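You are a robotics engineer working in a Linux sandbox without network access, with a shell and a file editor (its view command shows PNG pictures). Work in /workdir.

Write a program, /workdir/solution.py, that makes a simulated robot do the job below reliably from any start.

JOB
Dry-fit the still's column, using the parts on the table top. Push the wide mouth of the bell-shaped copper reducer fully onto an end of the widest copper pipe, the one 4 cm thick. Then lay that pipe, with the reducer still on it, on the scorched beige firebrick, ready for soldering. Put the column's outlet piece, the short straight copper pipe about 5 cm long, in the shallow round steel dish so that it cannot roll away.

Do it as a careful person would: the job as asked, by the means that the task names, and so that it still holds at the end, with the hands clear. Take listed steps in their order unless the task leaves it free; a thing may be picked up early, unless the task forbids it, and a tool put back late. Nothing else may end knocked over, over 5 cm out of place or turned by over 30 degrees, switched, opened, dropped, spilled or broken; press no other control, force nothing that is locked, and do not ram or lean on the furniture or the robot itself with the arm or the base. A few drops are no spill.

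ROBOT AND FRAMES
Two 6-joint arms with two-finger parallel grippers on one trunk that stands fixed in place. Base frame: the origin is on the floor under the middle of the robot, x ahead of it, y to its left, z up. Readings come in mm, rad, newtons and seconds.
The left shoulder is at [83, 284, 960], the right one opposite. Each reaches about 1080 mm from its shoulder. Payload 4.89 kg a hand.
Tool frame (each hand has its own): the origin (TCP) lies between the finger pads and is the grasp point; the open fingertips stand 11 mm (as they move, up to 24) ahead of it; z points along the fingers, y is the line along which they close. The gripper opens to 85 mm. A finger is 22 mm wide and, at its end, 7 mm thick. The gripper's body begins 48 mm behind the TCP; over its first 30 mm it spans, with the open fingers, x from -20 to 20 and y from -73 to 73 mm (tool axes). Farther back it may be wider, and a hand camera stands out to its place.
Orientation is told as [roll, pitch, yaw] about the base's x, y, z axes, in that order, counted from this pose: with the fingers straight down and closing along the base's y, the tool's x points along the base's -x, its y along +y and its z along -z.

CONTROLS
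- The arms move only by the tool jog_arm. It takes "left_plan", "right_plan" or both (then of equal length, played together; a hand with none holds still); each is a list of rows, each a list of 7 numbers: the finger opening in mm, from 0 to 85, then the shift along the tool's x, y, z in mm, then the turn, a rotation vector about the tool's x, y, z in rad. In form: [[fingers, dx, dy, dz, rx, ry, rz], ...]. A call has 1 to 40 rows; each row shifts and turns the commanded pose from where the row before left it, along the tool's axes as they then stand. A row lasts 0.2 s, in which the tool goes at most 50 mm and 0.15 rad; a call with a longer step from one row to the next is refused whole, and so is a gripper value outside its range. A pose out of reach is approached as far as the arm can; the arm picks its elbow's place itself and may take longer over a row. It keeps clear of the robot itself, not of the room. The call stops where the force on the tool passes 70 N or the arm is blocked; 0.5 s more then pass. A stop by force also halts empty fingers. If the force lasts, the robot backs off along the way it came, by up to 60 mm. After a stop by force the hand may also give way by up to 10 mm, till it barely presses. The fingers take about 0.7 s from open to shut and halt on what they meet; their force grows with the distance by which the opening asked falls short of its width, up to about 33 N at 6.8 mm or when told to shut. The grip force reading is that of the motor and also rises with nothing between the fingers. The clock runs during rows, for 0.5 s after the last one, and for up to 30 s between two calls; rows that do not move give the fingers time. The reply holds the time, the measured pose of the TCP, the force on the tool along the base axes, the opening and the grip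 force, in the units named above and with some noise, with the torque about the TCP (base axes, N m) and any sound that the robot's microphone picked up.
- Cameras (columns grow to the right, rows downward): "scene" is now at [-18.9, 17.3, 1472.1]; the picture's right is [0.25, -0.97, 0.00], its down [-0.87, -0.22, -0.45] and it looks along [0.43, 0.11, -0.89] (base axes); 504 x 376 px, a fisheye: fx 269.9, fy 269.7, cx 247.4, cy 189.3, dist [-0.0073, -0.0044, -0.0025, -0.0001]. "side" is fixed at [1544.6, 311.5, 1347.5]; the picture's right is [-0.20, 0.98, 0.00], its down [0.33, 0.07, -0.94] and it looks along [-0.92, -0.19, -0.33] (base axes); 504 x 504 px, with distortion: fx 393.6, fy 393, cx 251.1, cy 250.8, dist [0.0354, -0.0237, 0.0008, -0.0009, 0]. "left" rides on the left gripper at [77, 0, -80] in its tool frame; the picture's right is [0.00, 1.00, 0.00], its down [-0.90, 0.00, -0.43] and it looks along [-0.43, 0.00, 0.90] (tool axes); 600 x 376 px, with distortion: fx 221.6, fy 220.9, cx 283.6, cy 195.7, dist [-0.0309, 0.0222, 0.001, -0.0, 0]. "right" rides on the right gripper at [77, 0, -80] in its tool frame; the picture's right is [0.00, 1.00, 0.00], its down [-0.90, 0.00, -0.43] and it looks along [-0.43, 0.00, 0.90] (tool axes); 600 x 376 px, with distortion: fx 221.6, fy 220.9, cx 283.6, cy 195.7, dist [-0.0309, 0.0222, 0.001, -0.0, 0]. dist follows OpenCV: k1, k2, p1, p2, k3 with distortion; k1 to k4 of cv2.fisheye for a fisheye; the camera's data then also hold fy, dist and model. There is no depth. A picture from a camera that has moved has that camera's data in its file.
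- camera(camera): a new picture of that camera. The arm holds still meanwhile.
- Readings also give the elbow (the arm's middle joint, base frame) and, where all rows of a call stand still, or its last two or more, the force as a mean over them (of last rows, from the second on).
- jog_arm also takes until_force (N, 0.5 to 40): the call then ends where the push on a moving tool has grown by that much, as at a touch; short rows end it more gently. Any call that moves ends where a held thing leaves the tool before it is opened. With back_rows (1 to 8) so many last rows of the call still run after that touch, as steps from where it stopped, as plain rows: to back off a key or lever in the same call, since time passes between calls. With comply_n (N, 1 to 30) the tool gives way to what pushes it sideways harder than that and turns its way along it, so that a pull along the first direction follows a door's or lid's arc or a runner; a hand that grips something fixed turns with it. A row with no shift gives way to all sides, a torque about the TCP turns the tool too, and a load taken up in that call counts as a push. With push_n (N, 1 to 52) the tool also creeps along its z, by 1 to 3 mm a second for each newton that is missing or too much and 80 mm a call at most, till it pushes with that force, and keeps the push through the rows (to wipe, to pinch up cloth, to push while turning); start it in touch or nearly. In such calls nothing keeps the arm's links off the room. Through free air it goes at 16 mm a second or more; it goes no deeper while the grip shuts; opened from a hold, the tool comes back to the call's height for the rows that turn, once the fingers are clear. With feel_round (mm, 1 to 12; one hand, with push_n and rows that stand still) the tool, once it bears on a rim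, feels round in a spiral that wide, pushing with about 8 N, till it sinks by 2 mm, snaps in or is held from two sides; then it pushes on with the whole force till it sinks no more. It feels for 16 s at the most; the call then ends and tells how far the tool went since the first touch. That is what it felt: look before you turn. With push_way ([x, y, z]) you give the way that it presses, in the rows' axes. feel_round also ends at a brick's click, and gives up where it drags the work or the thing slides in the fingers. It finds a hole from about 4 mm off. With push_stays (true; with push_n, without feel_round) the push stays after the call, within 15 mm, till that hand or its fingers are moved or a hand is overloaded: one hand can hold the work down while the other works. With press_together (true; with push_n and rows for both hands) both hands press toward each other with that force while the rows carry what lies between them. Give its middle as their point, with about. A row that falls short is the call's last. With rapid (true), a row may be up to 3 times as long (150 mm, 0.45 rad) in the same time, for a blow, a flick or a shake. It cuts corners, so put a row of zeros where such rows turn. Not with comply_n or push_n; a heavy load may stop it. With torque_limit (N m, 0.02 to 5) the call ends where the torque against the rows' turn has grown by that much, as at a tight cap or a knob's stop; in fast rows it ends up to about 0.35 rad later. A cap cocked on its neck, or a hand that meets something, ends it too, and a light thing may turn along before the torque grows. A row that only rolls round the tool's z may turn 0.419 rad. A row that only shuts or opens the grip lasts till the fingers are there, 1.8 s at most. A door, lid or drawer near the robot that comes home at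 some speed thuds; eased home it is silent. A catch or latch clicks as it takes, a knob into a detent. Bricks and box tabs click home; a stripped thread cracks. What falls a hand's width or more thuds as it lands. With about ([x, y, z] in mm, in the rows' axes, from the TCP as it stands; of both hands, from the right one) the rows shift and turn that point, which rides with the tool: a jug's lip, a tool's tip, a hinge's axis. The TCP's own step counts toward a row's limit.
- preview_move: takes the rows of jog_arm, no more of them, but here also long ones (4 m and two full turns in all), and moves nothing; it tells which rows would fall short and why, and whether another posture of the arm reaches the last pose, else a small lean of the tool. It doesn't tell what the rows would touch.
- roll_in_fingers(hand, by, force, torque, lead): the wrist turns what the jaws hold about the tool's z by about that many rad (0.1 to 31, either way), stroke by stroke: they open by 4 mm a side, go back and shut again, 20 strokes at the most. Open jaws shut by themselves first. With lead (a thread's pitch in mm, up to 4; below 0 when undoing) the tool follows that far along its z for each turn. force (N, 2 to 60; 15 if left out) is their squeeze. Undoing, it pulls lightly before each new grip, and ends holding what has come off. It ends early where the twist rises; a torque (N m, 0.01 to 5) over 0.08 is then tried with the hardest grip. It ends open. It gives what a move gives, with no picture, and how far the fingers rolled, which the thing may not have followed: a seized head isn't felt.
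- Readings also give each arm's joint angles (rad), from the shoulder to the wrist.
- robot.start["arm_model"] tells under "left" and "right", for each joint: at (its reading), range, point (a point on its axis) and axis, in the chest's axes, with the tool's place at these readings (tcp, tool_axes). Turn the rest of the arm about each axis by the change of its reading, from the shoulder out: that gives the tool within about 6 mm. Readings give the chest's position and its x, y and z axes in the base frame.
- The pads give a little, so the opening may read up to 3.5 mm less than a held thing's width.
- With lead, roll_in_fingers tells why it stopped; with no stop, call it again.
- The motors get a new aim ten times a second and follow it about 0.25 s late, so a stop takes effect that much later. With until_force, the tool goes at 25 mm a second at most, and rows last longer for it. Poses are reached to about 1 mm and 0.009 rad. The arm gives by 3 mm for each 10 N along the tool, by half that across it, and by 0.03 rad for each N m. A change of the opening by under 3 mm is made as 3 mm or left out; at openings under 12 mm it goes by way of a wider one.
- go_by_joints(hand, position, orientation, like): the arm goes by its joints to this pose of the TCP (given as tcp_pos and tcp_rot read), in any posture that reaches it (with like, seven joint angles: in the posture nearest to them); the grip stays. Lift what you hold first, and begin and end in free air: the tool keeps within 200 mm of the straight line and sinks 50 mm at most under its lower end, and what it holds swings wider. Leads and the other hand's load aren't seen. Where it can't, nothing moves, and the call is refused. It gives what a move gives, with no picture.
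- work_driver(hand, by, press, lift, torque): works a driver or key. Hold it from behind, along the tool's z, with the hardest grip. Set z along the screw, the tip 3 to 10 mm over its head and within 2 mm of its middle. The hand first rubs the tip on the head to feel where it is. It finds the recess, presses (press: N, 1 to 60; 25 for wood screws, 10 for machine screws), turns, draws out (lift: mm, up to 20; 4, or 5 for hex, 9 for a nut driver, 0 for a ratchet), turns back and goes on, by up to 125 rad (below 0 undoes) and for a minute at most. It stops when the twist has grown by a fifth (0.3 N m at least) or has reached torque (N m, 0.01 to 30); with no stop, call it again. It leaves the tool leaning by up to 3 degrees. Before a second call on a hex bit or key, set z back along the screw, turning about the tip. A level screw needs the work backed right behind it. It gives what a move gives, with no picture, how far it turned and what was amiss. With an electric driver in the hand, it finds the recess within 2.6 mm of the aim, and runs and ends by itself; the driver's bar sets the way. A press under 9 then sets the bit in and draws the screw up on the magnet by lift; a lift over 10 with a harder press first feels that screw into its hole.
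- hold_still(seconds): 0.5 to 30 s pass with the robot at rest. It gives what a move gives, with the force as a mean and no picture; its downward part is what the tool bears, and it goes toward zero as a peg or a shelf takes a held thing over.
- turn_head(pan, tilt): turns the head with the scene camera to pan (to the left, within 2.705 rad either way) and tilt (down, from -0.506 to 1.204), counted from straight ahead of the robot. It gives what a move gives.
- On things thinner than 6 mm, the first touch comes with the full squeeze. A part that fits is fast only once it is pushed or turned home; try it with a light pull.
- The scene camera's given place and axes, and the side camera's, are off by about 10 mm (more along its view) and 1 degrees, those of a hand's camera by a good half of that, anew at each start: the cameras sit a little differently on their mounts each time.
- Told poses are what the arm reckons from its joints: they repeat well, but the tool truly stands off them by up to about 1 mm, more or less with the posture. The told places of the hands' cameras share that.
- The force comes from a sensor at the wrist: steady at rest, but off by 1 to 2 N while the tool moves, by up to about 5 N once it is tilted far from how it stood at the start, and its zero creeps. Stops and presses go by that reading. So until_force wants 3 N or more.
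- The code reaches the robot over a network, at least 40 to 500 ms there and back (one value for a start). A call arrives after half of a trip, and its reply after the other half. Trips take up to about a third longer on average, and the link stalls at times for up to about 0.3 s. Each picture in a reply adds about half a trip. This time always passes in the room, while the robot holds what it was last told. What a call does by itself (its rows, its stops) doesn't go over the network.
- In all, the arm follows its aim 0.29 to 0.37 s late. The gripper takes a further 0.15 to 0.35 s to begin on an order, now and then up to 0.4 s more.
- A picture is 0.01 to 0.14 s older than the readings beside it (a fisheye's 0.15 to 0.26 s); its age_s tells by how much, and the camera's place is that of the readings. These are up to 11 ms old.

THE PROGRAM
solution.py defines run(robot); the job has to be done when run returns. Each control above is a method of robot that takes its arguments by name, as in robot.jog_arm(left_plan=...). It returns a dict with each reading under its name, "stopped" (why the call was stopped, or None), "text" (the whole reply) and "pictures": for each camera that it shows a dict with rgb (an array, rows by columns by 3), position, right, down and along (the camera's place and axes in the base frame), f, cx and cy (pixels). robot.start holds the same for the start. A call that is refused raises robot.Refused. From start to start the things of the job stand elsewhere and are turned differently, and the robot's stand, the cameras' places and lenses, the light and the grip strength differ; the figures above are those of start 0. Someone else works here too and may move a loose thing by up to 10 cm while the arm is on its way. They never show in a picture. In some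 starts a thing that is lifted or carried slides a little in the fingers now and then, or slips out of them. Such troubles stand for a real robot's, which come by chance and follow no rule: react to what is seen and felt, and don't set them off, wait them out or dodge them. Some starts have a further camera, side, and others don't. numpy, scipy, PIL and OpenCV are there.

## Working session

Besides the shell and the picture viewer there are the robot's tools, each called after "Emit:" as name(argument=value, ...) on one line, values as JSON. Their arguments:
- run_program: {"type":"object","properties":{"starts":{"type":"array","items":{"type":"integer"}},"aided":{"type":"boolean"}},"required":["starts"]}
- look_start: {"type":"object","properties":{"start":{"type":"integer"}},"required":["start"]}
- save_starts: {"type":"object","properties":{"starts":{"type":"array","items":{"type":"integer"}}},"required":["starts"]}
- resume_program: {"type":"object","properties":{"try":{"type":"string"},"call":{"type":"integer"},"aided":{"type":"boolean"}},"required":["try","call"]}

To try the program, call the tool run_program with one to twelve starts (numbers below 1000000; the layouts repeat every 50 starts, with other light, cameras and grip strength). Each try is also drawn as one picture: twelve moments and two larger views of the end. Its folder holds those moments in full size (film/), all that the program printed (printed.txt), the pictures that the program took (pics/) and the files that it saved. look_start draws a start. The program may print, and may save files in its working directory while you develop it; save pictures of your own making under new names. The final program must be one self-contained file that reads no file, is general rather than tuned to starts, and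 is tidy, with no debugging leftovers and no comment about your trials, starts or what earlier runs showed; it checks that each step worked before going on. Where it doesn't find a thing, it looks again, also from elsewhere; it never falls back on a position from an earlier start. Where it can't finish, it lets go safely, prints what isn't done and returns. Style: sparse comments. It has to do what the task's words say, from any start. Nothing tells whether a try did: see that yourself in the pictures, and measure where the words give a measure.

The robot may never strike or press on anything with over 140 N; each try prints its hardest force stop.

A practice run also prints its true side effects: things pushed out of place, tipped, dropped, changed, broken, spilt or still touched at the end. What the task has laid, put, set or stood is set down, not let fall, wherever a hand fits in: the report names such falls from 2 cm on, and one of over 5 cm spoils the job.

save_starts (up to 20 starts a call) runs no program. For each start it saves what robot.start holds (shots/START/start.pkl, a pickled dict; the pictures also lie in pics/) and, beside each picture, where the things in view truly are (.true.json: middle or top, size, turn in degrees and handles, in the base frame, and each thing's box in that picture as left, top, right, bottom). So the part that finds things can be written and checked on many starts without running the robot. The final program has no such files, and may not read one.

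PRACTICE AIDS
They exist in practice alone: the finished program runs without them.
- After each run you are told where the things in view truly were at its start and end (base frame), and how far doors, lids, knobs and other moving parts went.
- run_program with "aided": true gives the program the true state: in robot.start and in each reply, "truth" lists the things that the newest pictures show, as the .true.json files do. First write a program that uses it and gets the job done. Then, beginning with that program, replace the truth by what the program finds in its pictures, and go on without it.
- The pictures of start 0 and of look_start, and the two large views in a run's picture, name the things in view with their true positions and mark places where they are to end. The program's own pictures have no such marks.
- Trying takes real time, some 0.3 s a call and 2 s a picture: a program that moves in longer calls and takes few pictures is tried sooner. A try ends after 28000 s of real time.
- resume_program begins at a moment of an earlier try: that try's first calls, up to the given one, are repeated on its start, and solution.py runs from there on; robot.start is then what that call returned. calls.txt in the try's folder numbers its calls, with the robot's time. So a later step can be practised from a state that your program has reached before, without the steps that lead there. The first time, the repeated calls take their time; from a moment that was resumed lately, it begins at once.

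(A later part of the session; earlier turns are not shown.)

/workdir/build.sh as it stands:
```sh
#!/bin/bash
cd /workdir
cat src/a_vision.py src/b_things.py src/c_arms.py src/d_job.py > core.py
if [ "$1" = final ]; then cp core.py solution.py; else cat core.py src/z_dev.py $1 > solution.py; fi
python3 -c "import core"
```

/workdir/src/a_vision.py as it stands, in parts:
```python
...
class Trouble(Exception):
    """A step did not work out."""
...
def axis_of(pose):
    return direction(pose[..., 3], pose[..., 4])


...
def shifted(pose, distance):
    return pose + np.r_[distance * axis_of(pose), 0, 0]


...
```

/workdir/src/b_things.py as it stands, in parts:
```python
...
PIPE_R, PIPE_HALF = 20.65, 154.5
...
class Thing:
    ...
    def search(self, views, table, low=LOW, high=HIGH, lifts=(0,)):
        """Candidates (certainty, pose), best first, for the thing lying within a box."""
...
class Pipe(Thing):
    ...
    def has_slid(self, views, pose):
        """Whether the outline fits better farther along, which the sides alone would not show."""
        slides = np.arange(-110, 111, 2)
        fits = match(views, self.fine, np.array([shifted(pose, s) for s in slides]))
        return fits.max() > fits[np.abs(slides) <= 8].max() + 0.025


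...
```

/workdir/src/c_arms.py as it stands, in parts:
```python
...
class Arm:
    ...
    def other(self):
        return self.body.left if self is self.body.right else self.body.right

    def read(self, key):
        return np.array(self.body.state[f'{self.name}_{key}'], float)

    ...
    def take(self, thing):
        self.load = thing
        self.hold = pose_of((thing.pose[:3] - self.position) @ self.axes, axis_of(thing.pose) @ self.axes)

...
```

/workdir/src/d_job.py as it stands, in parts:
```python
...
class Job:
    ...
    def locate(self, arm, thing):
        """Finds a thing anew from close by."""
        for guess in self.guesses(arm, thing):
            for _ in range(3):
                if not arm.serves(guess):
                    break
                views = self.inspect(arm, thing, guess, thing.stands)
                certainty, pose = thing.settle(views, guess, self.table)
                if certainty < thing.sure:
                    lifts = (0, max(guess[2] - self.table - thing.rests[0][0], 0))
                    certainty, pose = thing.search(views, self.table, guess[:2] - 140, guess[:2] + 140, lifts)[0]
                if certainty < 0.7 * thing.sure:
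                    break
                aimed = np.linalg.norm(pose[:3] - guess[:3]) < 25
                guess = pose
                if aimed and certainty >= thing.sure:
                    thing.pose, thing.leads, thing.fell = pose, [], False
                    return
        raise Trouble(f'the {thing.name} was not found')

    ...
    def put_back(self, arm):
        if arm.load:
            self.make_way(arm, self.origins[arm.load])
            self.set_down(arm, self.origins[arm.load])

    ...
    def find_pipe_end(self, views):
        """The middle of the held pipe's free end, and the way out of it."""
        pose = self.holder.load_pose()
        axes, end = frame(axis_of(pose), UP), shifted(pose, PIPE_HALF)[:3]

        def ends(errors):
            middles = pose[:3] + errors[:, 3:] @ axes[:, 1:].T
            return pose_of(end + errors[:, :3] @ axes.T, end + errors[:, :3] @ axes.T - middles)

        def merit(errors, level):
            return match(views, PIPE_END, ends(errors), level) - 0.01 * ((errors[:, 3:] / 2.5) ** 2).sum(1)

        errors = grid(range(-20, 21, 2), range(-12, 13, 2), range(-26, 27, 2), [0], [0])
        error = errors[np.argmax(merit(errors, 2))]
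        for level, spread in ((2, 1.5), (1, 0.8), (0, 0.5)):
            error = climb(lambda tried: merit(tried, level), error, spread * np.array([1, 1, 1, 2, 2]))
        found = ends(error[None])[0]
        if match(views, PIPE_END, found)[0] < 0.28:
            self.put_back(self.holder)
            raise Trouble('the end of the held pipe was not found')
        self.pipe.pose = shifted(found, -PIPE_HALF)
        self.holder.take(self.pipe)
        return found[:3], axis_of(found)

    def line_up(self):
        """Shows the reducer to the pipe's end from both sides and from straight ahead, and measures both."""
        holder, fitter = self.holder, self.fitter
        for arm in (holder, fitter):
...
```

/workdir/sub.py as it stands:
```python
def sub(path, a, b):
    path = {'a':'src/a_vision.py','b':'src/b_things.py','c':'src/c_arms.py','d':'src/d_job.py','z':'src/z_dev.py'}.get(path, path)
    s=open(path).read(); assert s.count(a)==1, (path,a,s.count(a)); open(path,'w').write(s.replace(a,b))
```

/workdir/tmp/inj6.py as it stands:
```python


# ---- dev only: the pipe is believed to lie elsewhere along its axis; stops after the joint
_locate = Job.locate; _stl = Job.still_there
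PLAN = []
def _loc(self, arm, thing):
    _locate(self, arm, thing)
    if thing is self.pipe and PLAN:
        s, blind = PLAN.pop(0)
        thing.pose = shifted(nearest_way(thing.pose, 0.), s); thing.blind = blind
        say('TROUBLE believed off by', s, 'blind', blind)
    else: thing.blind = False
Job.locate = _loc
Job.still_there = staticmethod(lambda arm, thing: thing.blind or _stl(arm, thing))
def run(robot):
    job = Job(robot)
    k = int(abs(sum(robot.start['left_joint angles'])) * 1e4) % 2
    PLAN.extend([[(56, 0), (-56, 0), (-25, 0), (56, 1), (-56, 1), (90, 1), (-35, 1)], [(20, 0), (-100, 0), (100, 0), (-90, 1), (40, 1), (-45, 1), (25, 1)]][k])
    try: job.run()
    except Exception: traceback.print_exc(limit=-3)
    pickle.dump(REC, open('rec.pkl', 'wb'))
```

```bash
cd /workdir && python3 - <<'EOF'
import re
p='src/b_things.py'; s=open(p).read()
s=s.replace("fits[np.abs(slides) <= 8].max() + 0.025","fits[np.abs(slides) <= 8].max() + 0.04")
open(p,'w').write(s)
p='src/d_job.py'; s=open(p).read()
old="""        self.pipe.pose = shifted(found, -PIPE_HALF)
        self.holder.take(self.pipe)
        return found[:3], axis_of(found)
"""
new="""        self.pipe.pose = shifted(found, -PIPE_HALF)
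        self.holder.take(self.pipe)
        if not 2 < self.holder.hold[0] < 29:
            self.put_back(self.holder)
            raise Trouble('the pipe was held too far from its balance')
        return found[:3], axis_of(found)
"""
assert old in s
s=s.replace(old,new)
old="""                    certainty, pose = thing.search(views, self.table, guess[:2] - 140, guess[:2] + 140, lifts)[0]
"""
new="""                    other = thing.search(views, self.table, guess[:2] - 140, guess[:2] + 140, lifts)[0]
                    if other[0] >= thing.sure or certainty < 0.7 * thing.sure:
                        certainty, pose = other
"""
assert old in s
s=s.replace(old,new)
open(p,'w').write(s)
EOF
cat src/z_dev.py; cat src/a_vision.py
```

```text
# ---- dev harness
import sys, pickle, time, traceback, functools
LOG = open('log.txt', 'w'); REC = []; BODY = []
np.set_printoptions(suppress=True, precision=1, linewidth=200)
def _f(x):
    if isinstance(x, (Thing, Arm)): return x.name
    if isinstance(x, np.ndarray) and x.shape == (5,): return str(np.round(np.r_[x[:3], np.degrees(x[3:])], 1).tolist())
    if isinstance(x, np.ndarray) and x.size <= 3: return str(np.round(x, 2).tolist())
    if isinstance(x, (float, np.floating)): return f'{x:.2f}'
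    if isinstance(x, (tuple, list)): return '(' + ','.join(_f(v) for v in x[:2]) + ')'
    if isinstance(x, (bool, np.bool_, int, str)) or x is None: return str(x)
    return '.'
def say(*a):
    print(f"{BODY[0].state['time']:6.1f} {time.process_time():5.0f}", *a, file=LOG, flush=True)
def _trace(cls, name, extra=None, args=True):
    raw = cls.__dict__[name]; fn = raw.__func__ if isinstance(raw, staticmethod) else raw
    @functools.wraps(fn)
    def w(*a, **k):
        try: r = fn(*a, **k)
        except Trouble as t:
            if not getattr(t, 'said', 0): t.said = 1; say('TROUBLE in', name, t); print('TROUBLE', BODY[0].state['time'], name, str(t)[:90])
            raise
        say(name, *[_f(v) for v in a if args and _f(v) not in ('.', '(.,.)', '(.)')], '->', _f(r), extra(*a) if extra else '')
        return r
    setattr(cls, name, staticmethod(w) if isinstance(raw, staticmethod) else w)
_th = table_height
def table_height(*a):
    r = _th(*a); say('table', r); return r
_init = Body.__init__
def _i(self, robot): BODY.append(self); _init(self, robot)
Body.__init__ = _i
_shoot = Arm.shoot
def _s(self):
    s = _shoot(self)
    REC.append(dict(cam=self.name, t=self.body.state['time'], rgb=np.clip(s[0], 0, 255).astype(np.uint8), rest=(*s[1:4], gripper_hulls(s[4]) + ([self.load.hull(self.hold)] if self.load else [])), mount=self.mount, truth=self.body.state.get('truth')))
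    say('  shot', len(REC) - 1, self.name, _f(self.position)); return s
Arm.shoot = _s
_call = Body.call
def _c(self, control, **a):
    try: return _call(self, control, **a)
    finally:
        for l in self.state['text'].split('\n'):
            if l.startswith('heard'): say(l)
        if control == 'jog_arm' and sys.exc_info()[0] is None and self.state.get('stopped'): say('stop', self.state['stopped'][:70])
Body.call = _c
_trace(Thing, 'search', args=False, extra=lambda s, *a: s.name)
_trace(Job, 'survey', lambda s: f'table {s.table} mounts {[_f(a.mount[0]) for a in s.body.arms]}')
_trace(Job, 'locate', lambda s, a, t: _f(t.pose))
_cert = Thing.settle
def _st(self, views, pose, table, levels=(2, 1, 0)):
    c, p = _cert(self, views, pose, table, levels)
    if len(levels) == 3: say('settle', self.name, _f(c), _f(p), [round(float(match(views, q, p)[0]), 2) for q in [self.fine] + self.parts], 'red', _f(float(self.coppery(views, p))))
    return c, p
Thing.settle = _st
_trace(Job, 'still_there')
def _slid(self, views, pose, _o=Pipe.has_slid):
    sl = np.arange(-110, 111, 2); f = match(views, self.fine, np.array([shifted(pose, s) for s in sl]))
    say('has_slid', sl[f.argmax()], '%.3f' % (f.max() - f[np.abs(sl) <= 8].max())); return _o(self, views, pose)
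Pipe.has_slid = _slid
_trace(Arm, 'holds_level', lambda a: _f(a.load_pose()))
for _n in ('find_pipe_end', 'line_up', 'hook_on', 'push_home', 'pick', 'set_down', 'put_back', 'join', 'lay_column', 'stow_outlet', 'finger_room', 'tip_over', 'swing_clear', 'take_by_ends'): _trace(Job, _n)
_trace(Job, 'lift', lambda s, a, t: f"gap {a.gap} gf {a.read('gripper_force')} F {_f(a.force)} T {_f(a.read('ft_torque'))}")
_trace(Arm, 'see_load', lambda a, s: _f(a.hold))
_trace(Arm, 'feel_to', lambda a, *r: f'{_f(a.position)} F {_f(a.force)}')
_trace(Arm, 'press', lambda a, *r: f"{r[0]} {_f(a.position)} F {_f(a.force)} T {_f(a.read('ft_torque'))}", False)
_trace(Arm, 'rest', lambda a: 'Ty %.3f' % (a.read('ft_torque') @ a.axes[:, 1]))
_trace(Job, 'depth', None, False)
def run(robot):
    job = Job(robot)
    try: job.run()
    except Exception: traceback.print_exc(limit=-3)
    pickle.dump(REC, open('rec.pkl', 'wb'))
"""Dry-fits the still's column: reducer onto the wide pipe, pipe onto the firebrick, outlet piece into the dish.

Things are found by matching their outlines to the edges in several pictures of the hand cameras.
A pose is (x, y, z, yaw, rise): a thing's middle and the way its axis points. Units: mm, rad, N.
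"""
import cv2
import numpy as np
from scipy.ndimage import gaussian_filter1d
from scipy.spatial.transform import Rotation as Rot

UP = np.array([0., 0., 1.])
F32 = np.float32
BLURS = (0.6, 1.3, 2.6, 5.0)
RANDOM = np.random.default_rng(0)


class Trouble(Exception):
    """A step did not work out."""


# ---------------------------------------------------------------- geometry

def unit(vector):
    return vector / np.maximum(np.linalg.norm(vector, axis=-1, keepdims=True), 1e-9)


def wrap(angle):
    return (angle + np.pi) % (2 * np.pi) - np.pi


def direction(yaw, rise=0.):
    yaw, rise = np.broadcast_arrays(yaw, rise)
    return np.stack([np.cos(yaw) * np.cos(rise), np.sin(yaw) * np.cos(rise), np.sin(rise)], -1)


def axis_of(pose):
    return direction(pose[..., 3], pose[..., 4])


def pose_of(centre, axis):
    x, y, z = np.moveaxis(unit(axis), -1, 0)
    return np.concatenate([centre, np.stack([np.arctan2(y, x), np.arcsin(np.clip(z, -1, 1))], -1)], -1)


def shifted(pose, distance):
    return pose + np.r_[distance * axis_of(pose), 0, 0]


def turned_round(pose):
    return pose_of(pose[:3], -axis_of(pose))


def frame(axis, up):
    side = unit(np.cross(up, axis))
    return np.c_[axis, side, np.cross(axis, side)]


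def upright(yaw, lean=0.):
    """Tool axes, fingers down, the camera behind; a positive lean raises the camera's side."""
    return Rot.from_euler('yz', [lean, yaw]).as_matrix() @ np.diag([-1., 1., -1.])


def grid(*ranges):
    return np.stack(np.meshgrid(*ranges, indexing='ij'), -1).reshape(-1, len(ranges)).astype(float)


def climb(merit, start, spread, rounds=8, count=140):
    """Cross-entropy search for the highest merit near the start."""
    best, spread = np.array(start, float), np.asarray(spread, float)
    root = np.eye(len(best))
    for _ in range(rounds):
        steps = RANDOM.standard_normal((count, len(best))) @ root.T
        steps[0] = 0
        elite = steps[np.argsort(-merit(best + steps * spread))[:count // 7]]
        best = best + elite.mean(0) * spread
        root = np.linalg.cholesky(0.45 * root @ root.T + 0.55 * elite.T @ elite / len(elite) + 1e-9 * np.eye(len(best)))
    return best


# ---------------------------------------------------------------- pictures

def blur(image, sigma):
    return cv2.GaussianBlur(image, (0, 0), sigma)


def undistort(picture):
    lens = np.array([[picture['f'], 0, picture['cx']], [0, picture.get('fy', picture['f']), picture['cy']], [0, 0, 1]])
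    rgb = np.ascontiguousarray(picture['rgb'], dtype=F32)
    distortion = np.array(picture.get('dist', np.zeros(5)), float)
    maps = cv2.initUndistortRectifyMap(lens, distortion, None, lens, rgb.shape[1::-1], cv2.CV_32FC1)
    return cv2.remap(rgb, *maps, cv2.INTER_CUBIC, borderMode=cv2.BORDER_REPLICATE), lens


def edge_field(rgb):
    """Thin edges as a double-angle vector field, nearly independent of their contrast."""
    smooth = blur(rgb, 0.8)
    grey = smooth.mean(2, keepdims=True)
    smooth = grey + 1.8 * (smooth - grey)
    gx, gy = (cv2.Sobel(smooth, cv2.CV_32F, i, 1 - i) / 8 for i in (1, 0))
    xx, yy, xy = (gx * gx).mean(2), (gy * gy).mean(2), (gx * gy).mean(2)
    power = xx + yy + 1e-6
    size = np.sqrt(power)
    around = blur(size, 2.0)
    ridge = np.clip((size - 0.9 * around) / (0.5 * around + 1.2), 0, 1)
    return np.dstack([(xx - yy) / power * ridge, 2 * xy / power * ridge])


class View:
    """An undistorted picture with its camera's place; hulls are convex things that block the sight."""

    def __init__(self, rgb, lens, position, axes, hulls=()):
        self.rgb, self.lens, self.position, self.axes = rgb, lens, position, axes
        self.free = np.zeros(rgb.shape[:2], F32)
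        self.free[4:-4, 4:-4] = 1
        for hull in hulls:
            hull = hull[self.local(hull)[:, 2] > 20]
            if len(hull) > 2:
                cv2.fillConvexPoly(self.free, cv2.convexHull(np.round(self.project(hull)).astype(np.int32)), 0)
        self.edges = edge_field(rgb) * self.free[..., None]
        self.fields = {}

    def field(self, level):
        if level not in self.fields:
            edges = blur(self.edges, BLURS[level]) * np.hypot(1, 1.1 * BLURS[level])
            edges /= np.sqrt(0.6 + (edges ** 2).sum(2, keepdims=True))
            self.fields[level] = np.dstack([edges * self.free[..., None], self.free]).astype(F32)
        return self.fields[level]

    def local(self, points):
        return (points - self.position) @ self.axes

    def pixels(self, x, y, z):
        (fx, _, cx), (_, fy, cy), _ = self.lens.tolist()
        ahead = np.maximum(z, 20)
        return np.where(z > 20, fx * x / ahead + cx, -9), fy * y / ahead + cy

    def project(self, points):
        return np.stack(self.pixels(*np.moveaxis(self.local(points), -1, 0)), -1)

    def covers(self, points, size):
        x, y, z = self.local(points).T
        height, width = self.free.shape
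        return ((z > -size) & (x * x + y * y + z * z < (450 + size) ** 2)
                & (np.abs(x) < 0.5 * width / self.lens[0, 0] * z + 1.7 * size)
                & (np.abs(y) < 0.5 * height / self.lens[1, 1] * z + 1.4 * size))

    def colours(self, points):
        u, v = np.clip(self.project(points), 0, np.array(self.free.shape[::-1]) - 1).astype(int).T
        return self.rgb[v, u][self.free[v, u] > 0]

    def evidence(self, points, tangents, level):
        """How well edges run along the tangents at the points (camera's axes), and which points are in sight."""
        (x, y, z), (tx, ty, tz) = points, tangents
        u, v = (np.clip(w, -9, 9e3).astype(F32) for w in self.pixels(x, y, z))
        got = cv2.remap(self.field(level), u, v, cv2.INTER_LINEAR)
        du, dv = tx * z - x * tz, ty * z - y * tz
        return (got[..., 0] * (dv * dv - du * du) - 2 * got[..., 1] * du * dv) / (du * du + dv * dv + 1e-6), got[..., 2]


def table_height(views, low, high):
    """The level at which the agreement of the views, laid flat, peaks."""
    x, y = np.meshgrid(np.arange(300, 1100, 3.), np.arange(-800, 800, 3.))
    details = []
    for view in views:
        detail = blur(view.rgb, 1.2) - blur(view.rgb, 3.5)
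        details.append(detail * (blur(view.free, 3) ** 6 / np.sqrt(blur((detail ** 2).sum(2), 5) + 9))[..., None])

    def agreement(z):
        places = np.dstack([x, y, np.full_like(x, z)])
        flats = [cv2.remap(detail, np.clip(view.project(places), -9, 9e3).astype(F32), None, cv2.INTER_LINEAR)
                 for view, detail in zip(views, details)]
        return (sum(flats) ** 2).sum() / sum((flat ** 2).sum() + 1e-6 for flat in flats)

    heights = np.arange(low, high, 6.)
    scores = np.array([agreement(z) for z in heights])
    peak = heights[np.argmax(scores - gaussian_filter1d(scores, 4, mode='nearest'))]
    return max(peak + np.arange(-6, 7, 1.5), key=agreement)


# ---------------------------------------------------------------- outlines

class Turned:
    """Outline of a body of revolution: sides (s0, r0, s1, r1, weight) and rims (s, r, facing, weight)."""

    def __init__(self, spacing, sides=(), rims=()):
        rows = []
        for s0, r0, s1, r1, weight in sides:
            count = max(1, round(abs(s1 - s0) / spacing))
            for t, side in grid((np.arange(count) + 0.5) / count, (-1, 1)):
                rows.append((s0 + t * (s1 - s0), r0 + t * (r1 - r0), (r1 - r0) / (s1 - s0), side, weight))
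        self.sides = np.array(rows, F32).reshape(-1, 5).T
        rows = []
        for s, r, facing, weight in rims:
            angles = np.linspace(0, 2 * np.pi, 2 * max(3, round(np.pi * r / spacing)), endpoint=False)
            rows += [(s, r, np.cos(angle), np.sin(angle), facing, weight) for angle in angles]
        self.rims = np.array(rows, F32).reshape(-1, 6).T
        self.size = max(np.hypot(*part[:2]).max(initial=0) for part in (self.sides, self.rims))

    def outline(self, centre, axis, _up):
        along = -(centre * axis).sum(1, keepdims=True)
        toward = -centre - along * axis
        away = np.linalg.norm(toward, axis=1, keepdims=True) + 1e-3
        axis, near, aside = (w.T[..., None] for w in (axis, toward / away, np.cross(axis, toward / away)))
        s, r, slope, side, weight = self.sides
        cos = (r + slope * (along - s)) / away
        out = cos * near + side * np.sqrt(np.maximum(1 - cos * cos, 0)) * aside
        limbs = s * axis + r * out, axis + slope * out, weight * (np.abs(cos) < 1)
        s, r, cos, sin, facing, weight = self.rims
        seen = (facing * (along - s) > 0) | (cos * away > r)
        rings = s * axis + r * cos * near + r * sin * aside, cos * aside - sin * near, weight * seen
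        points, tangents, weights = (np.concatenate(pair, -1) for pair in zip(limbs, rings))
        return points + centre.T[..., None], tangents, weights


class Wire:
    """Outline of straight edges, each a pair of points (along the axis, across it, up)."""

    def __init__(self, spacing, edges):
        points, tangents = [], []
        for a, b in np.array(edges, float):
            count = max(2, round(np.linalg.norm(b - a) / spacing))
            points += [a + (b - a) * (i + 0.5) / count for i in range(count)]
            tangents += [unit(b - a)] * count
        self.points, self.tangents = np.array(points, F32).T, np.array(tangents, F32).T
        self.size = np.linalg.norm(self.points, axis=0).max()

    def outline(self, centre, axis, up):
        axes = np.stack([axis, np.cross(up, axis), np.broadcast_to(up, axis.shape)], -1)
        points, tangents = (np.moveaxis(axes @ w, 1, 0) for w in (self.points, self.tangents))
        return points + centre.T[..., None], tangents, np.ones(points.shape[1:], F32)


def match(views, shape, poses, level=1):
    """Share of the outline that the views bear out; edges at points of negative weight count against it."""
    poses = np.atleast_2d(poses)
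    centres, axes = poses[:, :3], axis_of(poses)
    found, seen, whole = np.zeros((3, len(poses)))
    for view in views:
        near = np.nonzero(view.covers(centres, shape.size))[0]
        for first in range(0, len(near), 2000):
            some = near[first:first + 2000]
            local = view.local(centres[some]), axes[some] @ view.axes, UP @ view.axes
            points, tangents, weights = shape.outline(*(w.astype(F32) for w in local))
            edge, free = view.evidence(points, tangents, level)
            found[some] += (np.where(weights < 0, np.maximum(edge, 0), edge) * weights).sum(1)
            weights = np.maximum(weights, 0)
            seen[some] += (free * weights).sum(1)
            whole[some] = np.maximum(whole[some], weights.sum(1))
    return found / (seen + 0.5 * whole + 1e-6)


def refine(views, shape, start, spread, levels=(2, 1, 0), doubt=np.inf, lowest=-np.inf):
    """The pose near the start that fits best; the lowest height keeps it off its mirror image."""
    def merit(poses, level):
        cost = 0.01 * (((poses - start) / doubt) ** 2).sum(1) + 0.1 * np.maximum(lowest - poses[:, 2], 0)
        return match(views, shape, poses, level) - cost

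    pose = start
    for i, level in enumerate(levels):
        pose = climb(lambda poses: merit(poses, level), pose, np.array(spread) * 0.5 ** i)
    return pose


# ---------------------------------------------------------------- the gripper as its own camera sees it

# Edges of one fully open finger and of the palm, in the tool's frame.
HALF_GRIPPER = np.array([
    ((11, 43.5, 7.2), (11, 48.4, 7.2)), ((11, 49.1, -25), (11, 49.1, 5)), ((-11, 42.7, -26), (-11, 42.7, 5)),
    ((8, 42.6, 10.1), (-8, 42.6, 10.1)), ((11, 44.1, -25), (11, 44.1, 5)), ((11, 44, -26.8), (11, 48.4, -26.8)),
    ((9, 54.2, -25), (9, 54.2, -7)), ((13.5, 7.5, -50.2), (13.5, 13.7, -50.2)),
    ((13.5, 1, -51.8), (13.5, 6, -50.5)), ((13.5, 14.3, -50.7), (13.5, 14.3, -52.7))])
GRIPPER = Wire(1, np.r_[HALF_GRIPPER, HALF_GRIPPER * [1, -1, 1]])


def true_mount(view):
    """A hand camera's place and axes in the tool's frame, corrected by where it sees the open fingers."""
    points, tangents = view.local(GRIPPER.points.T).T, view.axes.T @ GRIPPER.tangents

    def merit(fixes, level):
        back = Rot.from_rotvec(-fixes[:, 3:]).as_matrix()
        seen = (np.moveaxis(back @ w, 1, 0) for w in (points - fixes[:, :3, None], tangents))
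        return view.evidence(*seen, level)[0].mean(1) - 0.004 * ((fixes[:, 3:] / 0.007) ** 2).sum(1)

    fixes = grid(range(-22, 23, 2), range(-22, 23, 2), range(-24, 25, 3), [0], [0], [0])
    fix = fixes[np.argmax(merit(fixes, 2))]
    for level, scale in ((2, 1), (1, 0.6), (0, 0.4)):
        fix = climb(lambda tried: merit(tried, level), fix, scale * np.array([1.5, 1.5, 2, 0.008, 0.008, 0.008]), 15)
    if merit(fix[None], 0)[0] < 0.35:
        return view.position, view.axes
    return view.position + view.axes @ fix[:3], view.axes @ Rot.from_rotvec(fix[3:]).as_matrix()


def fingertip(gap):
    """How far the fingertips stand ahead of the TCP at this opening."""
    return 24.3 - 13.3 * (max(gap, 0) / 85) ** 2.1


def gripper_hulls(gap):
    half, tip = gap / 2, fingertip(gap)
    finger = [grid((-12, 12), (half - 0.5, half + 8), (tip - 38, tip + 0.5)),
              grid((-10, 10), (half + 2, half + 13), (tip - 40, tip - 9)),
              np.r_[grid((-17, 17), (half + 1, half + 32), (tip - 40, tip - 50)), grid((-19, 19), (8, 58), [-75])]]
    return [grid((-20, 20), (-40, 40), (-51, -70))] + [hull * [1, side, 1] for hull in finger for side in (-1, 1)]
```

```bash
cd /workdir && ls runs | tail -5; ls runs/* -d | tail -3 | xargs -I{} ls {}; cat tmp/sheet_final.py
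```

```text
030_start135
030_start139
030_start143
031_start108
031_start117
calls.txt
film
film.png
pics
printed.txt
solution.py
calls.txt
film
film.png
log.txt
pics
printed.txt
rec.pkl
solution.py
calls.txt
film
film.png
log.txt
pics
printed.txt
rec.pkl
solution.py
import glob,sys,os
from PIL import Image, ImageDraw
def sheet(d, lo, hi, out):
    fs=sorted(glob.glob(d+'/pics/*_left.png')+glob.glob(d+'/pics/*_right.png'))
    fs=[f for f in fs if not os.path.basename(f).startswith('000')]
    fs=fs[lo:hi]
    W,H=300,188; C=5
    im=Image.new('RGB',(W*C,H*((len(fs)+C-1)//C)))
    for i,f in enumerate(fs):
        p=Image.open(f).convert('RGB').resize((W,H),Image.LANCZOS)
        ImageDraw.Draw(p).text((3,3),os.path.basename(f),fill=(255,255,0))
        im.paste(p,(W*(i%C),H*(i//C)))
    im.save(out); print(out,len(fs))
sheet('runs/026_start40',16,None,'tmp/fs40.png')
sheet('runs/026_start41',32,None,'tmp/fs41.png')
sheet('runs/026_start43',16,46,'tmp/fs43.png')
sheet('runs/026_start44',32,None,'tmp/fs44.png')
sheet('runs/027_start45',32,None,'tmp/fs45.png')
sheet('runs/027_start49',16,31,'tmp/fs49.png')
```

```bash
cd /workdir && ./build.sh tmp/inj6.py
```

```text
(no output)
```

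Emit:
run_program(starts=[117,108])

```text
start 117: the program ran to its end; ended at 576 s after 379 calls; force stops 0; side effects: none; picture: runs/032_start117/film.png
truly, at the start (base frame, mm): wide copper pipe middle [703.0, -13.0, 911.0], turned -94.0 degrees; firebrick top [600.0, -380.0, 922.0], turned 90.0 degrees; short copper pipe middle [864.0, 230.0, 898.0], turned -5.0 degrees; steel parts dish middle [589.0, 475.0, 912.0], turned 1.0 degrees; medium copper pipe middle [626.0, 242.0, 901.0], turned -23.0 degrees; ninth bend of the large copper sheet middle [728.0, 361.0, 890.0], turned to -0.0 degrees (shut 0.0, open 45.0); eighth bend of the large copper sheet middle [728.0, 304.0, 890.0], turned to -0.0 degrees (shut 0.0, open 45.0); tenth bend of the large copper sheet middle [728.0, 418.0, 890.0], turned to -0.0 degrees (shut 0.0, open 45.0); 29 cm thin copper pipe middle [688.0, 204.0, 898.0], turned -22.0 degrees; copper tee middle [727.0, 463.0, 909.0], turned -40.0 degrees; seventh bend of the large copper sheet middle [728.0, 247.0, 890.0], turned to 0.0 degrees (shut 0.0, open 45.0); copper tee middle [752.0, 442.0, 902.0], turned -35.0 degrees; eleventh bend of the large copper sheet middle [728.0, 474.0, 890.0], turned to -0.0 degrees (shut 0.0, open 45.0); large copper sheet middle [728.0, 191.0, 890.0], turned 90.0 degrees; shallow copper elbow middle [818.0, 383.0, 900.0], turned -158.0 degrees; twelfth bend of the large copper sheet middle [728.0, 531.0, 890.0], turned to -0.0 degrees (shut 0.0, open 45.0)
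truly, at the end (base frame, mm): wide copper pipe middle [599.0, -376.0, 942.0], turned 0.0 degrees; firebrick top [600.0, -380.0, 922.0], turned 90.0 degrees; short copper pipe middle [588.0, 474.0, 912.0], turned -7.0 degrees; steel parts dish middle [589.0, 475.0, 912.0], turned 1.0 degrees; firebrick middle [600.0, -380.0, 906.0], turned 90.0 degrees; copper reducer coupling middle [600.0, -216.0, 942.0], turned 180.0 degrees; copper tee middle [727.0, 463.0, 909.0], turned -40.0 degrees; tenth bend of the large copper sheet middle [728.0, 418.0, 890.0], turned to -0.0 degrees (shut 0.0, open 45.0); eleventh bend of the large copper sheet middle [728.0, 474.0, 890.0], turned to -0.0 degrees (shut 0.0, open 45.0); medium copper pipe middle [626.0, 242.0, 901.0], turned -23.0 degrees; copper tee middle [752.0, 442.0, 902.0], turned -35.0 degrees; ninth bend of the large copper sheet middle [728.0, 361.0, 890.0], turned to -0.0 degrees (shut 0.0, open 45.0); twelfth bend of the large copper sheet middle [728.0, 531.0, 890.0], turned to -0.0 degrees (shut 0.0, open 45.0); eighth bend of the large copper sheet middle [728.0, 304.0, 890.0], turned to -0.0 degrees (shut 0.0, open 45.0); flat copper ring middle [558.0, 676.0, 890.0], turned 90.0 degrees; seventh bend of the large copper sheet middle [728.0, 247.0, 890.0], turned to 0.0 degrees (shut 0.0, open 45.0)
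truly, parts that move: ninth bend of the large copper sheet turns from 0 (shut) to 45 (open) degrees: -0 at the start, -0 to -0 on the way, -0 at the end; eighth bend of the large copper sheet turns from 0 (shut) to 45 (open) degrees: -0 at the start, -0 to -0 on the way, -0 at the end; tenth bend of the large copper sheet turns from 0 (shut) to 45 (open) degrees: -0 at the start, -0 to -0 on the way, -0 at the end; seventh bend of the large copper sheet turns from 0 (shut) to 45 (open) degrees: 0 at the start, 0 to 0 on the way, 0 at the end; eleventh bend of the large copper sheet turns from 0 (shut) to 45 (open) degrees: -0 at the start, -0 to -0 on the way, -0 at the end; twelfth bend of the large copper sheet turns from 0 (shut) to 45 (open) degrees: -0 at the start, -0 to -0 on the way, -0 at the end; sixth bend of the large copper sheet turns from 0 (shut) to 45 (open) degrees: 0 at the start, 0 to 0 on the way, 0 at the end; fifth bend of the large copper sheet turns from 0 (shut) to 45 (open) degrees: -0 at the start, -0 to -0 on the way, -0 at the end
TROUBLE 185.4 lift the reducer slipped out of the fingers
TROUBLE 220.6 lift the reducer slipped out of the fingers
TROUBLE 258.7 lift the reducer slipped out of the fingers
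TROUBLE 325.7 find_pipe_end the end of the held pipe was not found
TROUBLE 416.8 find_pipe_end the pipe was held too far from its balance
Done.

start 108: the program ran to its end; ended at 463 s after 290 calls; force stops 0; side effects: none; picture: runs/032_start108/film.png
truly, at the start (base frame, mm): wide copper pipe middle [703.0, -13.0, 911.0], turned -94.0 degrees; firebrick top [600.0, -380.0, 922.0], turned 90.0 degrees; short copper pipe middle [864.0, 230.0, 898.0], turned -5.0 degrees; steel parts dish middle [586.0, 489.0, 912.0], turned 0.0 degrees; medium copper pipe middle [626.0, 242.0, 901.0], turned -23.0 degrees; ninth bend of the large copper sheet middle [728.0, 361.0, 890.0], turned to -0.0 degrees (shut 0.0, open 45.0); 29 cm thin copper pipe middle [688.0, 204.0, 898.0], turned -22.0 degrees; eighth bend of the large copper sheet middle [728.0, 304.0, 890.0], turned to -0.0 degrees (shut 0.0, open 45.0); tenth bend of the large copper sheet middle [728.0, 418.0, 890.0], turned to -0.0 degrees (shut 0.0, open 45.0); copper tee middle [727.0, 463.0, 909.0], turned -40.0 degrees; seventh bend of the large copper sheet middle [728.0, 247.0, 890.0], turned to 0.0 degrees (shut 0.0, open 45.0); copper tee middle [752.0, 442.0, 902.0], turned -35.0 degrees; eleventh bend of the large copper sheet middle [728.0, 474.0, 890.0], turned to -0.0 degrees (shut 0.0, open 45.0); large copper sheet middle [728.0, 191.0, 890.0], turned 90.0 degrees; twelfth bend of the large copper sheet middle [728.0, 531.0, 890.0], turned to -0.0 degrees (shut 0.0, open 45.0); shallow copper elbow middle [818.0, 383.0, 900.0], turned -158.0 degrees
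truly, at the end (base frame, mm): wide copper pipe middle [598.0, -378.0, 942.0], turned 0.0 degrees; firebrick top [600.0, -380.0, 922.0], turned 90.0 degrees; short copper pipe middle [585.0, 491.0, 912.0], turned -7.0 degrees; steel parts dish middle [586.0, 489.0, 912.0], turned 0.0 degrees; firebrick middle [600.0, -380.0, 906.0], turned 90.0 degrees; copper reducer coupling middle [599.0, -217.0, 942.0], turned 0.0 degrees; copper tee middle [727.0, 463.0, 909.0], turned -40.0 degrees; tenth bend of the large copper sheet middle [728.0, 418.0, 890.0], turned to -0.0 degrees (shut 0.0, open 45.0); eleventh bend of the large copper sheet middle [728.0, 474.0, 890.0], turned to -0.0 degrees (shut 0.0, open 45.0); copper tee middle [752.0, 442.0, 902.0], turned -35.0 degrees; medium copper pipe middle [626.0, 242.0, 901.0], turned -23.0 degrees; ninth bend of the large copper sheet middle [728.0, 361.0, 890.0], turned to -0.0 degrees (shut 0.0, open 45.0); twelfth bend of the large copper sheet middle [728.0, 531.0, 890.0], turned to -0.0 degrees (shut 0.0, open 45.0); eighth bend of the large copper sheet middle [728.0, 304.0, 890.0], turned to -0.0 degrees (shut 0.0, open 45.0); flat copper ring middle [558.0, 676.0, 890.0], turned 90.0 degrees; seventh bend of the large copper sheet middle [728.0, 247.0, 890.0], turned to 0.0 degrees (shut 0.0, open 45.0)
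truly, parts that move: ninth bend of the large copper sheet turns from 0 (shut) to 45 (open) degrees: -0 at the start, -0 to -0 on the way, -0 at the end; eighth bend of the large copper sheet turns from 0 (shut) to 45 (open) degrees: -0 at the start, -0 to -0 on the way, -0 at the end; tenth bend of the large copper sheet turns from 0 (shut) to 45 (open) degrees: -0 at the start, -0 to -0 on the way, -0 at the end; seventh bend of the large copper sheet turns from 0 (shut) to 45 (open) degrees: 0 at the start, 0 to 0 on the way, 0 at the end; eleventh bend of the large copper sheet turns from 0 (shut) to 45 (open) degrees: -0 at the start, -0 to -0 on the way, -0 at the end; twelfth bend of the large copper sheet turns from 0 (shut) to 45 (open) degrees: -0 at the start, -0 to -0 on the way, -0 at the end; sixth bend of the large copper sheet turns from 0 (shut) to 45 (open) degrees: 0 at the start, 0 to 0 on the way, 0 at the end; fifth bend of the large copper sheet turns from 0 (shut) to 45 (open) degrees: -0 at the start, -0 to -0 on the way, -0 at the end
TROUBLE 165.8 pick the wide pipe could not be picked up
TROUBLE 297.2 find_pipe_end the pipe was held too far from its balance
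Done.
```

```bash
cd /workdir && awk '$1>140 && $1<330' runs/032_start117/log.txt | cut -c1-200
```

```text
 143.6    61   shot 41 right [664.0, -69.7, 1043.2]
 145.3    61   shot 42 right [770.3, 13.9, 1042.8]
 146.6    61   shot 43 right [703.4, -13.8, 1022.5]
 146.6    61 settle wide pipe 0.42 [705.1, -13.0, 912.7, 175.8, 0.0] [0.51, 0.54, 0.51, 0.33] red 0.13
 146.6    61 locate right wide pipe -> None [705.1, -13.0, 912.7, 175.8, 0.0]
 146.6    61 TROUBLE believed off by -56 blind 1
 152.5    61 feel_to right [662.24, -9.8, 917.71] 5 -> False [662.2, -9.7, 916.8] F [-0.5, 0.5, 0.3]
 153.7    61 rest right -> [-0.3, 0.5, 0.5] Ty -0.003
 158.4    61 rest right -> [0.2, 0.2, -4.4] Ty 0.190
 159.9    61   shot 44 right [662.4, -10.3, 977.1]
 159.9    61 see_load right -> True [13.5, 0.0, 2.6, -179.8, 14.3]
 159.9    61 holds_level right -> True [650.0, -9.4, 971.2, -4.3, 0.1]
 159.9    61 lift right wide pipe -> True gap 40.3 gf 38.6 F [0.0, -0.5, -5.7] T [0.1, 0.12, 0.01]
 159.9    61 pick right wide pipe -> None 
 168.5    61   shot 45 left [810.6, 97.8, 1002.5]
 170.0    61   shot 46 left [779.8, 12.9, 1002.4]
 171.3    61   shot 47 left [785.5, 59.1, 982.9]
 171.3    62 settle reducer 0.50 [775.4, 62.7, 910.9, 160.7, 18.7] [0.54, 0.52, 0.61, 0.46] red 0.13
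 171.3    62 locate left reducer -> None [775.4, 62.7, 910.9, 160.7, 18.7]
 173.5    62   shot 48 left [760.6, 67.6, 963.1]
 173.5    62 still_there left reducer -> True 
 177.4    62 feel_to left [760.18, 68.07, 918.37] 5 -> False [760.1, 68.3, 918.2] F [-0.2, 0.9, 0.2]
 177.4    62   shot 49 left [760.1, 68.3, 918.2]
 177.4    62 still_there left reducer -> True 
 178.8    62 rest left -> [-0.1, 0.7, 0.2] Ty -0.062
 183.5    62 rest left -> [0.2, 0.7, -1.3] Ty 0.007
 185.4    62 TROUBLE in lift the reducer slipped out of the fingers
 189.9    62   shot 50 left [748.4, 166.4, 1062.5]
 191.4    62   shot 51 left [830.9, 140.3, 1062.9]
 193.1    62   shot 52 left [761.2, -3.2, 1061.7]
 194.4    62   shot 53 left [688.6, -1.7, 1061.4]
 194.4    70 search -> ((0.40,[805.9, 147.5, 914.1, 162.4, -0.1]),(0.18,[719.0, -116.2, 941.4, 106.2, 29.3])) reducer
 204.0    70   shot 54 left [810.9, 98.7, 1004.5]
 205.6    70   shot 55 left [839.1, 184.4, 1004.3]
 207.0    70   shot 56 left [814.9, 145.0, 984.0]
 207.0    70 settle reducer 0.43 [805.6, 148.6, 913.9, 162.0, -1.3] [0.47, 0.5, 0.38, 0.57] red 0.13
 207.0    70 locate left reducer -> None [805.6, 148.6, 913.9, 162.0, -1.3]
 209.2    70   shot 57 left [789.6, 153.3, 960.3]
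 209.2    70 still_there left reducer -> True 
 213.2    70 feel_to left [789.46, 153.8, 915.49] 5 -> False [789.9, 152.9, 915.1] F [0.3, -0.1, 0.2]
 213.2    70   shot 58 left [789.9, 152.9, 915.1]
 213.2    70 still_there left reducer -> True 
 214.5    70 rest left -> [0.5, 0.3, 0.2] Ty 0.073
 219.2    70 rest left -> [0.3, 0.0, -1.5] Ty 0.048
 220.6    70 TROUBLE in lift the reducer slipped out of the fingers
 225.2    70   shot 59 left [720.2, 81.9, 1062.4]
 226.8    70   shot 60 left [801.0, 69.4, 1062.4]
 228.7    70   shot 61 left [855.9, 219.9, 1061.7]
 230.2    70   shot 62 left [775.2, 253.4, 1061.9]
 230.2    79 search -> ((0.40,[817.6, 117.9, 912.4, 186.4, 19.8]),(0.19,[712.1, -101.9, 950.4, 97.7, 19.2])) reducer
 241.1    79   shot 63 left [831.8, 164.9, 1002.5]
 242.7    79   shot 64 left [836.7, 78.3, 1003.4]
 244.9    79   shot 65 left [828.5, 118.5, 982.5]
 244.9    79 settle reducer 0.53 [817.8, 119.2, 911.4, 186.3, 19.6] [0.56, 0.58, 0.6, 0.5] red 0.13
 244.9    79 locate left reducer -> None [817.8, 119.2, 911.4, 186.3, 19.6]
 247.2    79   shot 66 left [801.1, 117.1, 963.5]
 247.2    79 still_there left reducer -> True 
 251.2    79 feel_to left [801.84, 117.44, 919.06] 5 -> False [801.7, 117.1, 918.1] F [0.3, 0.5, 1.1]
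 251.2    79   shot 67 left [801.7, 117.1, 918.1]
 251.2    79 still_there left reducer -> True 
 252.5    79 rest left -> [0.4, 0.5, 1.3] Ty 0.016
 257.2    79 rest left -> [-0.1, 0.7, -1.1] Ty 0.022
 258.7    79 TROUBLE in lift the reducer slipped out of the fingers
 263.4    79   shot 68 left [767.3, 23.7, 1063.1]
 265.0    79   shot 69 left [811.9, 101.0, 1062.1]
 266.7    79   shot 70 left [861.4, 237.6, 1062.1]
 268.2    79   shot 71 left [748.5, 202.8, 1060.5]
 268.2    88 search -> ((0.41,[819.8, 118.3, 911.1, 186.2, 18.4]),(0.17,[785.8, 114.8, 921.0, 5.6, -15.0])) reducer
 279.7    88   shot 72 left [833.8, 165.4, 1002.1]
 281.2    88   shot 73 left [837.7, 79.5, 1001.6]
 282.5    89   shot 74 left [829.2, 119.1, 981.1]
 282.5    89 settle reducer 0.53 [819.0, 118.5, 910.7, 186.2, 18.8] [0.56, 0.57, 0.6, 0.5] red 0.13
 282.5    89 locate left reducer -> None [819.0, 118.5, 910.7, 186.2, 18.8]
 285.6    89   shot 75 left [803.8, 116.1, 962.8]
 285.6    89 still_there left reducer -> True 
 289.6    89 feel_to left [802.98, 116.8, 918.21] 5 -> False [802.5, 115.8, 918.1] F [0.2, 0.3, 0.6]
 289.6    89   shot 76 left [802.5, 115.8, 918.1]
 289.6    89 still_there left reducer -> True 
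 290.9    89 rest left -> [0.3, 0.8, 0.2] Ty 0.041
 295.6    89 rest left -> [0.8, 0.7, -1.0] Ty 0.141
 297.2    89 lift left reducer -> True gap 44.5 gf 38.9 F [0.4, 0.3, -1.5] T [-0.04, 0.07, -0.02]
 297.2    89 pick left reducer -> None 
 298.3    89   shot 77 right [705.2, -232.0, 976.5]
 298.3    89 see_load right -> True [13.5, -0.0, 2.7, -179.8, 14.5]
 298.3    89   shot 78 left [801.0, 116.4, 973.7]
 298.3    89 see_load left -> True [-17.1, 0.0, 4.0, -0.2, -7.7]
 302.4    89   shot 79 left [739.7, -21.9, 979.3]
 302.4    89 see_load left -> True [-17.6, 0.0, 4.1, -0.2, -7.7]
 304.4    89   shot 80 left [670.5, -23.4, 977.5]
 304.4    89 see_load left -> True [-17.4, 0.3, 3.9, -0.8, -7.9]
 316.6    90 rest right -> [-0.6, 0.5, -5.3] Ty 0.056
 318.8    90 stop stopped in row 8 (right hand): the force on the tool changed by as muc
 318.8    90 feel_to right [661.8, -9.3, 896.4] 3.50 -> True [661.6, -9.7, 917.2] F [0.1, 0.7, -2.2]
 319.9    90 rest right -> [-0.2, 0.9, -2.7] Ty -0.057
 322.0    90 rest right -> [1.0, 0.2, -1.8] Ty -0.282
 325.7    90 set_down right [649.3, -8.8, 912.7, -4.2, -0.0] -> None 
 325.7    90 put_back right -> None 
 325.7    90 TROUBLE in find_pipe_end the end of the held pipe was not found
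 327.1    90   shot 81 right [610.2, -66.4, 1041.6]
 329.0    90   shot 82 right [742.8, 35.3, 1040.7]
```

```bash
cd /workdir && cat t8.py; sed -n 1,3p runs/032_start117/calls.txt | cut -c1-300; grep -n -i "slip\|left the tool" runs/032_start117/calls.txt | cut -c1-400
```

```text
import sys
from recs import *
R=load(sys.argv[1]); ids=[int(a) for a in sys.argv[2].split(',')]
ims=[]
for i in ids:
    im=R[i]['rgb'].copy(); cv2.putText(im,f"{i} t={R[i]['t']}",(5,18),0,0.6,(255,255,0),2); ims.append(im)
save(ims,'tmp/a.png',3 if len(ims)>4 else 2, 0.8 if len(ims)>4 else 1)
1 2.4 s jog_arm
2 2.5 s camera
3 2.6 s camera
```

```bash
cd /workdir && grep -h "slipped" runs/0*/log.txt | wc -l; grep -c "slipped" runs/0*/log.txt | grep -v ":0"; grep -n "TROUBLE" runs/031_start117/log.txt | cut -c1-160; python3 t8.py 032_start117 48,49,50,57,58,59,66,67,68; python3 - <<'EOF'
import re
L=open('/workdir/runs/032_start117/calls.txt').read().splitlines()
for l in L:
    t=float(l.split()[1])
    if 176<t<190 or 212<t<222 or 250<t<260: print(l)
EOF
```

```text
21
runs/013_start0/log.txt:3
runs/020_start9/log.txt:2
runs/021_start1/log.txt:3
runs/021_start10/log.txt:2
runs/021_start4/log.txt:2
runs/021_start8/log.txt:1
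runs/022_start20/log.txt:1
runs/025_start72/log.txt:1
runs/028_start40/log.txt:1
runs/031_start117/log.txt:2
runs/032_start117/log.txt:3
32:  76.4    52 TROUBLE believed off by 56 blind 0
46:  92.5    56 TROUBLE believed off by -56 blind 0
60: 106.3    59 TROUBLE believed off by -25 blind 0
69: 113.1    60 TROUBLE believed off by 56 blind 1
85: 146.9    64 TROUBLE believed off by -56 blind 1
91: 163.0    64 TROUBLE in pick the wide pipe could not be picked up
104: 183.0    69 TROUBLE believed off by 90 blind 1
113: 192.1    72 TROUBLE believed off by -35 blind 1
136: 234.2    73 TROUBLE in join the reducer slipped out of the fingers
231: 395.9    92 TROUBLE in locate the pipe with the reducer slipped out of the fingers
278: 454.3    99 TROUBLE in pick [842. 137. 962.] is out of reach of the right arm
284: 458.5    99 TROUBLE in pick [842. 137. 962.] is out of reach of the right arm
290: 462.6    99 TROUBLE in pick [842. 137. 962.] is out of reach of the right arm
296: 466.8   100 TROUBLE in pick [842. 137. 962.] is out of reach of the right arm
302: 470.8   100 TROUBLE in pick [842. 137. 963.] is out of reach of the right arm
315: 495.9   103 TROUBLE in pick [982. 166. 964.] is out of reach of the left arm
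321: 500.5   103 TROUBLE in pick [983. 166. 964.] is out of reach of the left arm
327: 504.2   104 TROUBLE in pick [984. 165. 963.] is out of reach of the left arm
333: 508.0   104 TROUBLE in pick [984. 166. 962.] is out of reach of the left arm
339: 511.7   104 TROUBLE in pick [984. 166. 962.] is out of reach of the left arm
345: 515.4   105 TROUBLE in pick [984. 166. 962.] is out of reach of the left arm
115 177.4 s jog_arm
116 177.5 s camera
117 178.8 s jog_arm
118 181.0 s jog_arm
119 182.3 s jog_arm
120 183.5 s jog_arm
121 185.4 s jog_arm
122 187.2 s jog_arm
123 188.5 s jog_arm
124 189.9 s jog_arm
140 213.2 s jog_arm
141 213.2 s camera
142 214.5 s jog_arm
143 216.7 s jog_arm
144 218.1 s jog_arm
145 219.2 s jog_arm
146 220.6 s jog_arm
165 251.2 s jog_arm
166 251.2 s camera
167 252.5 s jog_arm
168 254.7 s jog_arm
169 256.1 s jog_arm
170 257.2 s jog_arm
171 258.7 s jog_arm
```

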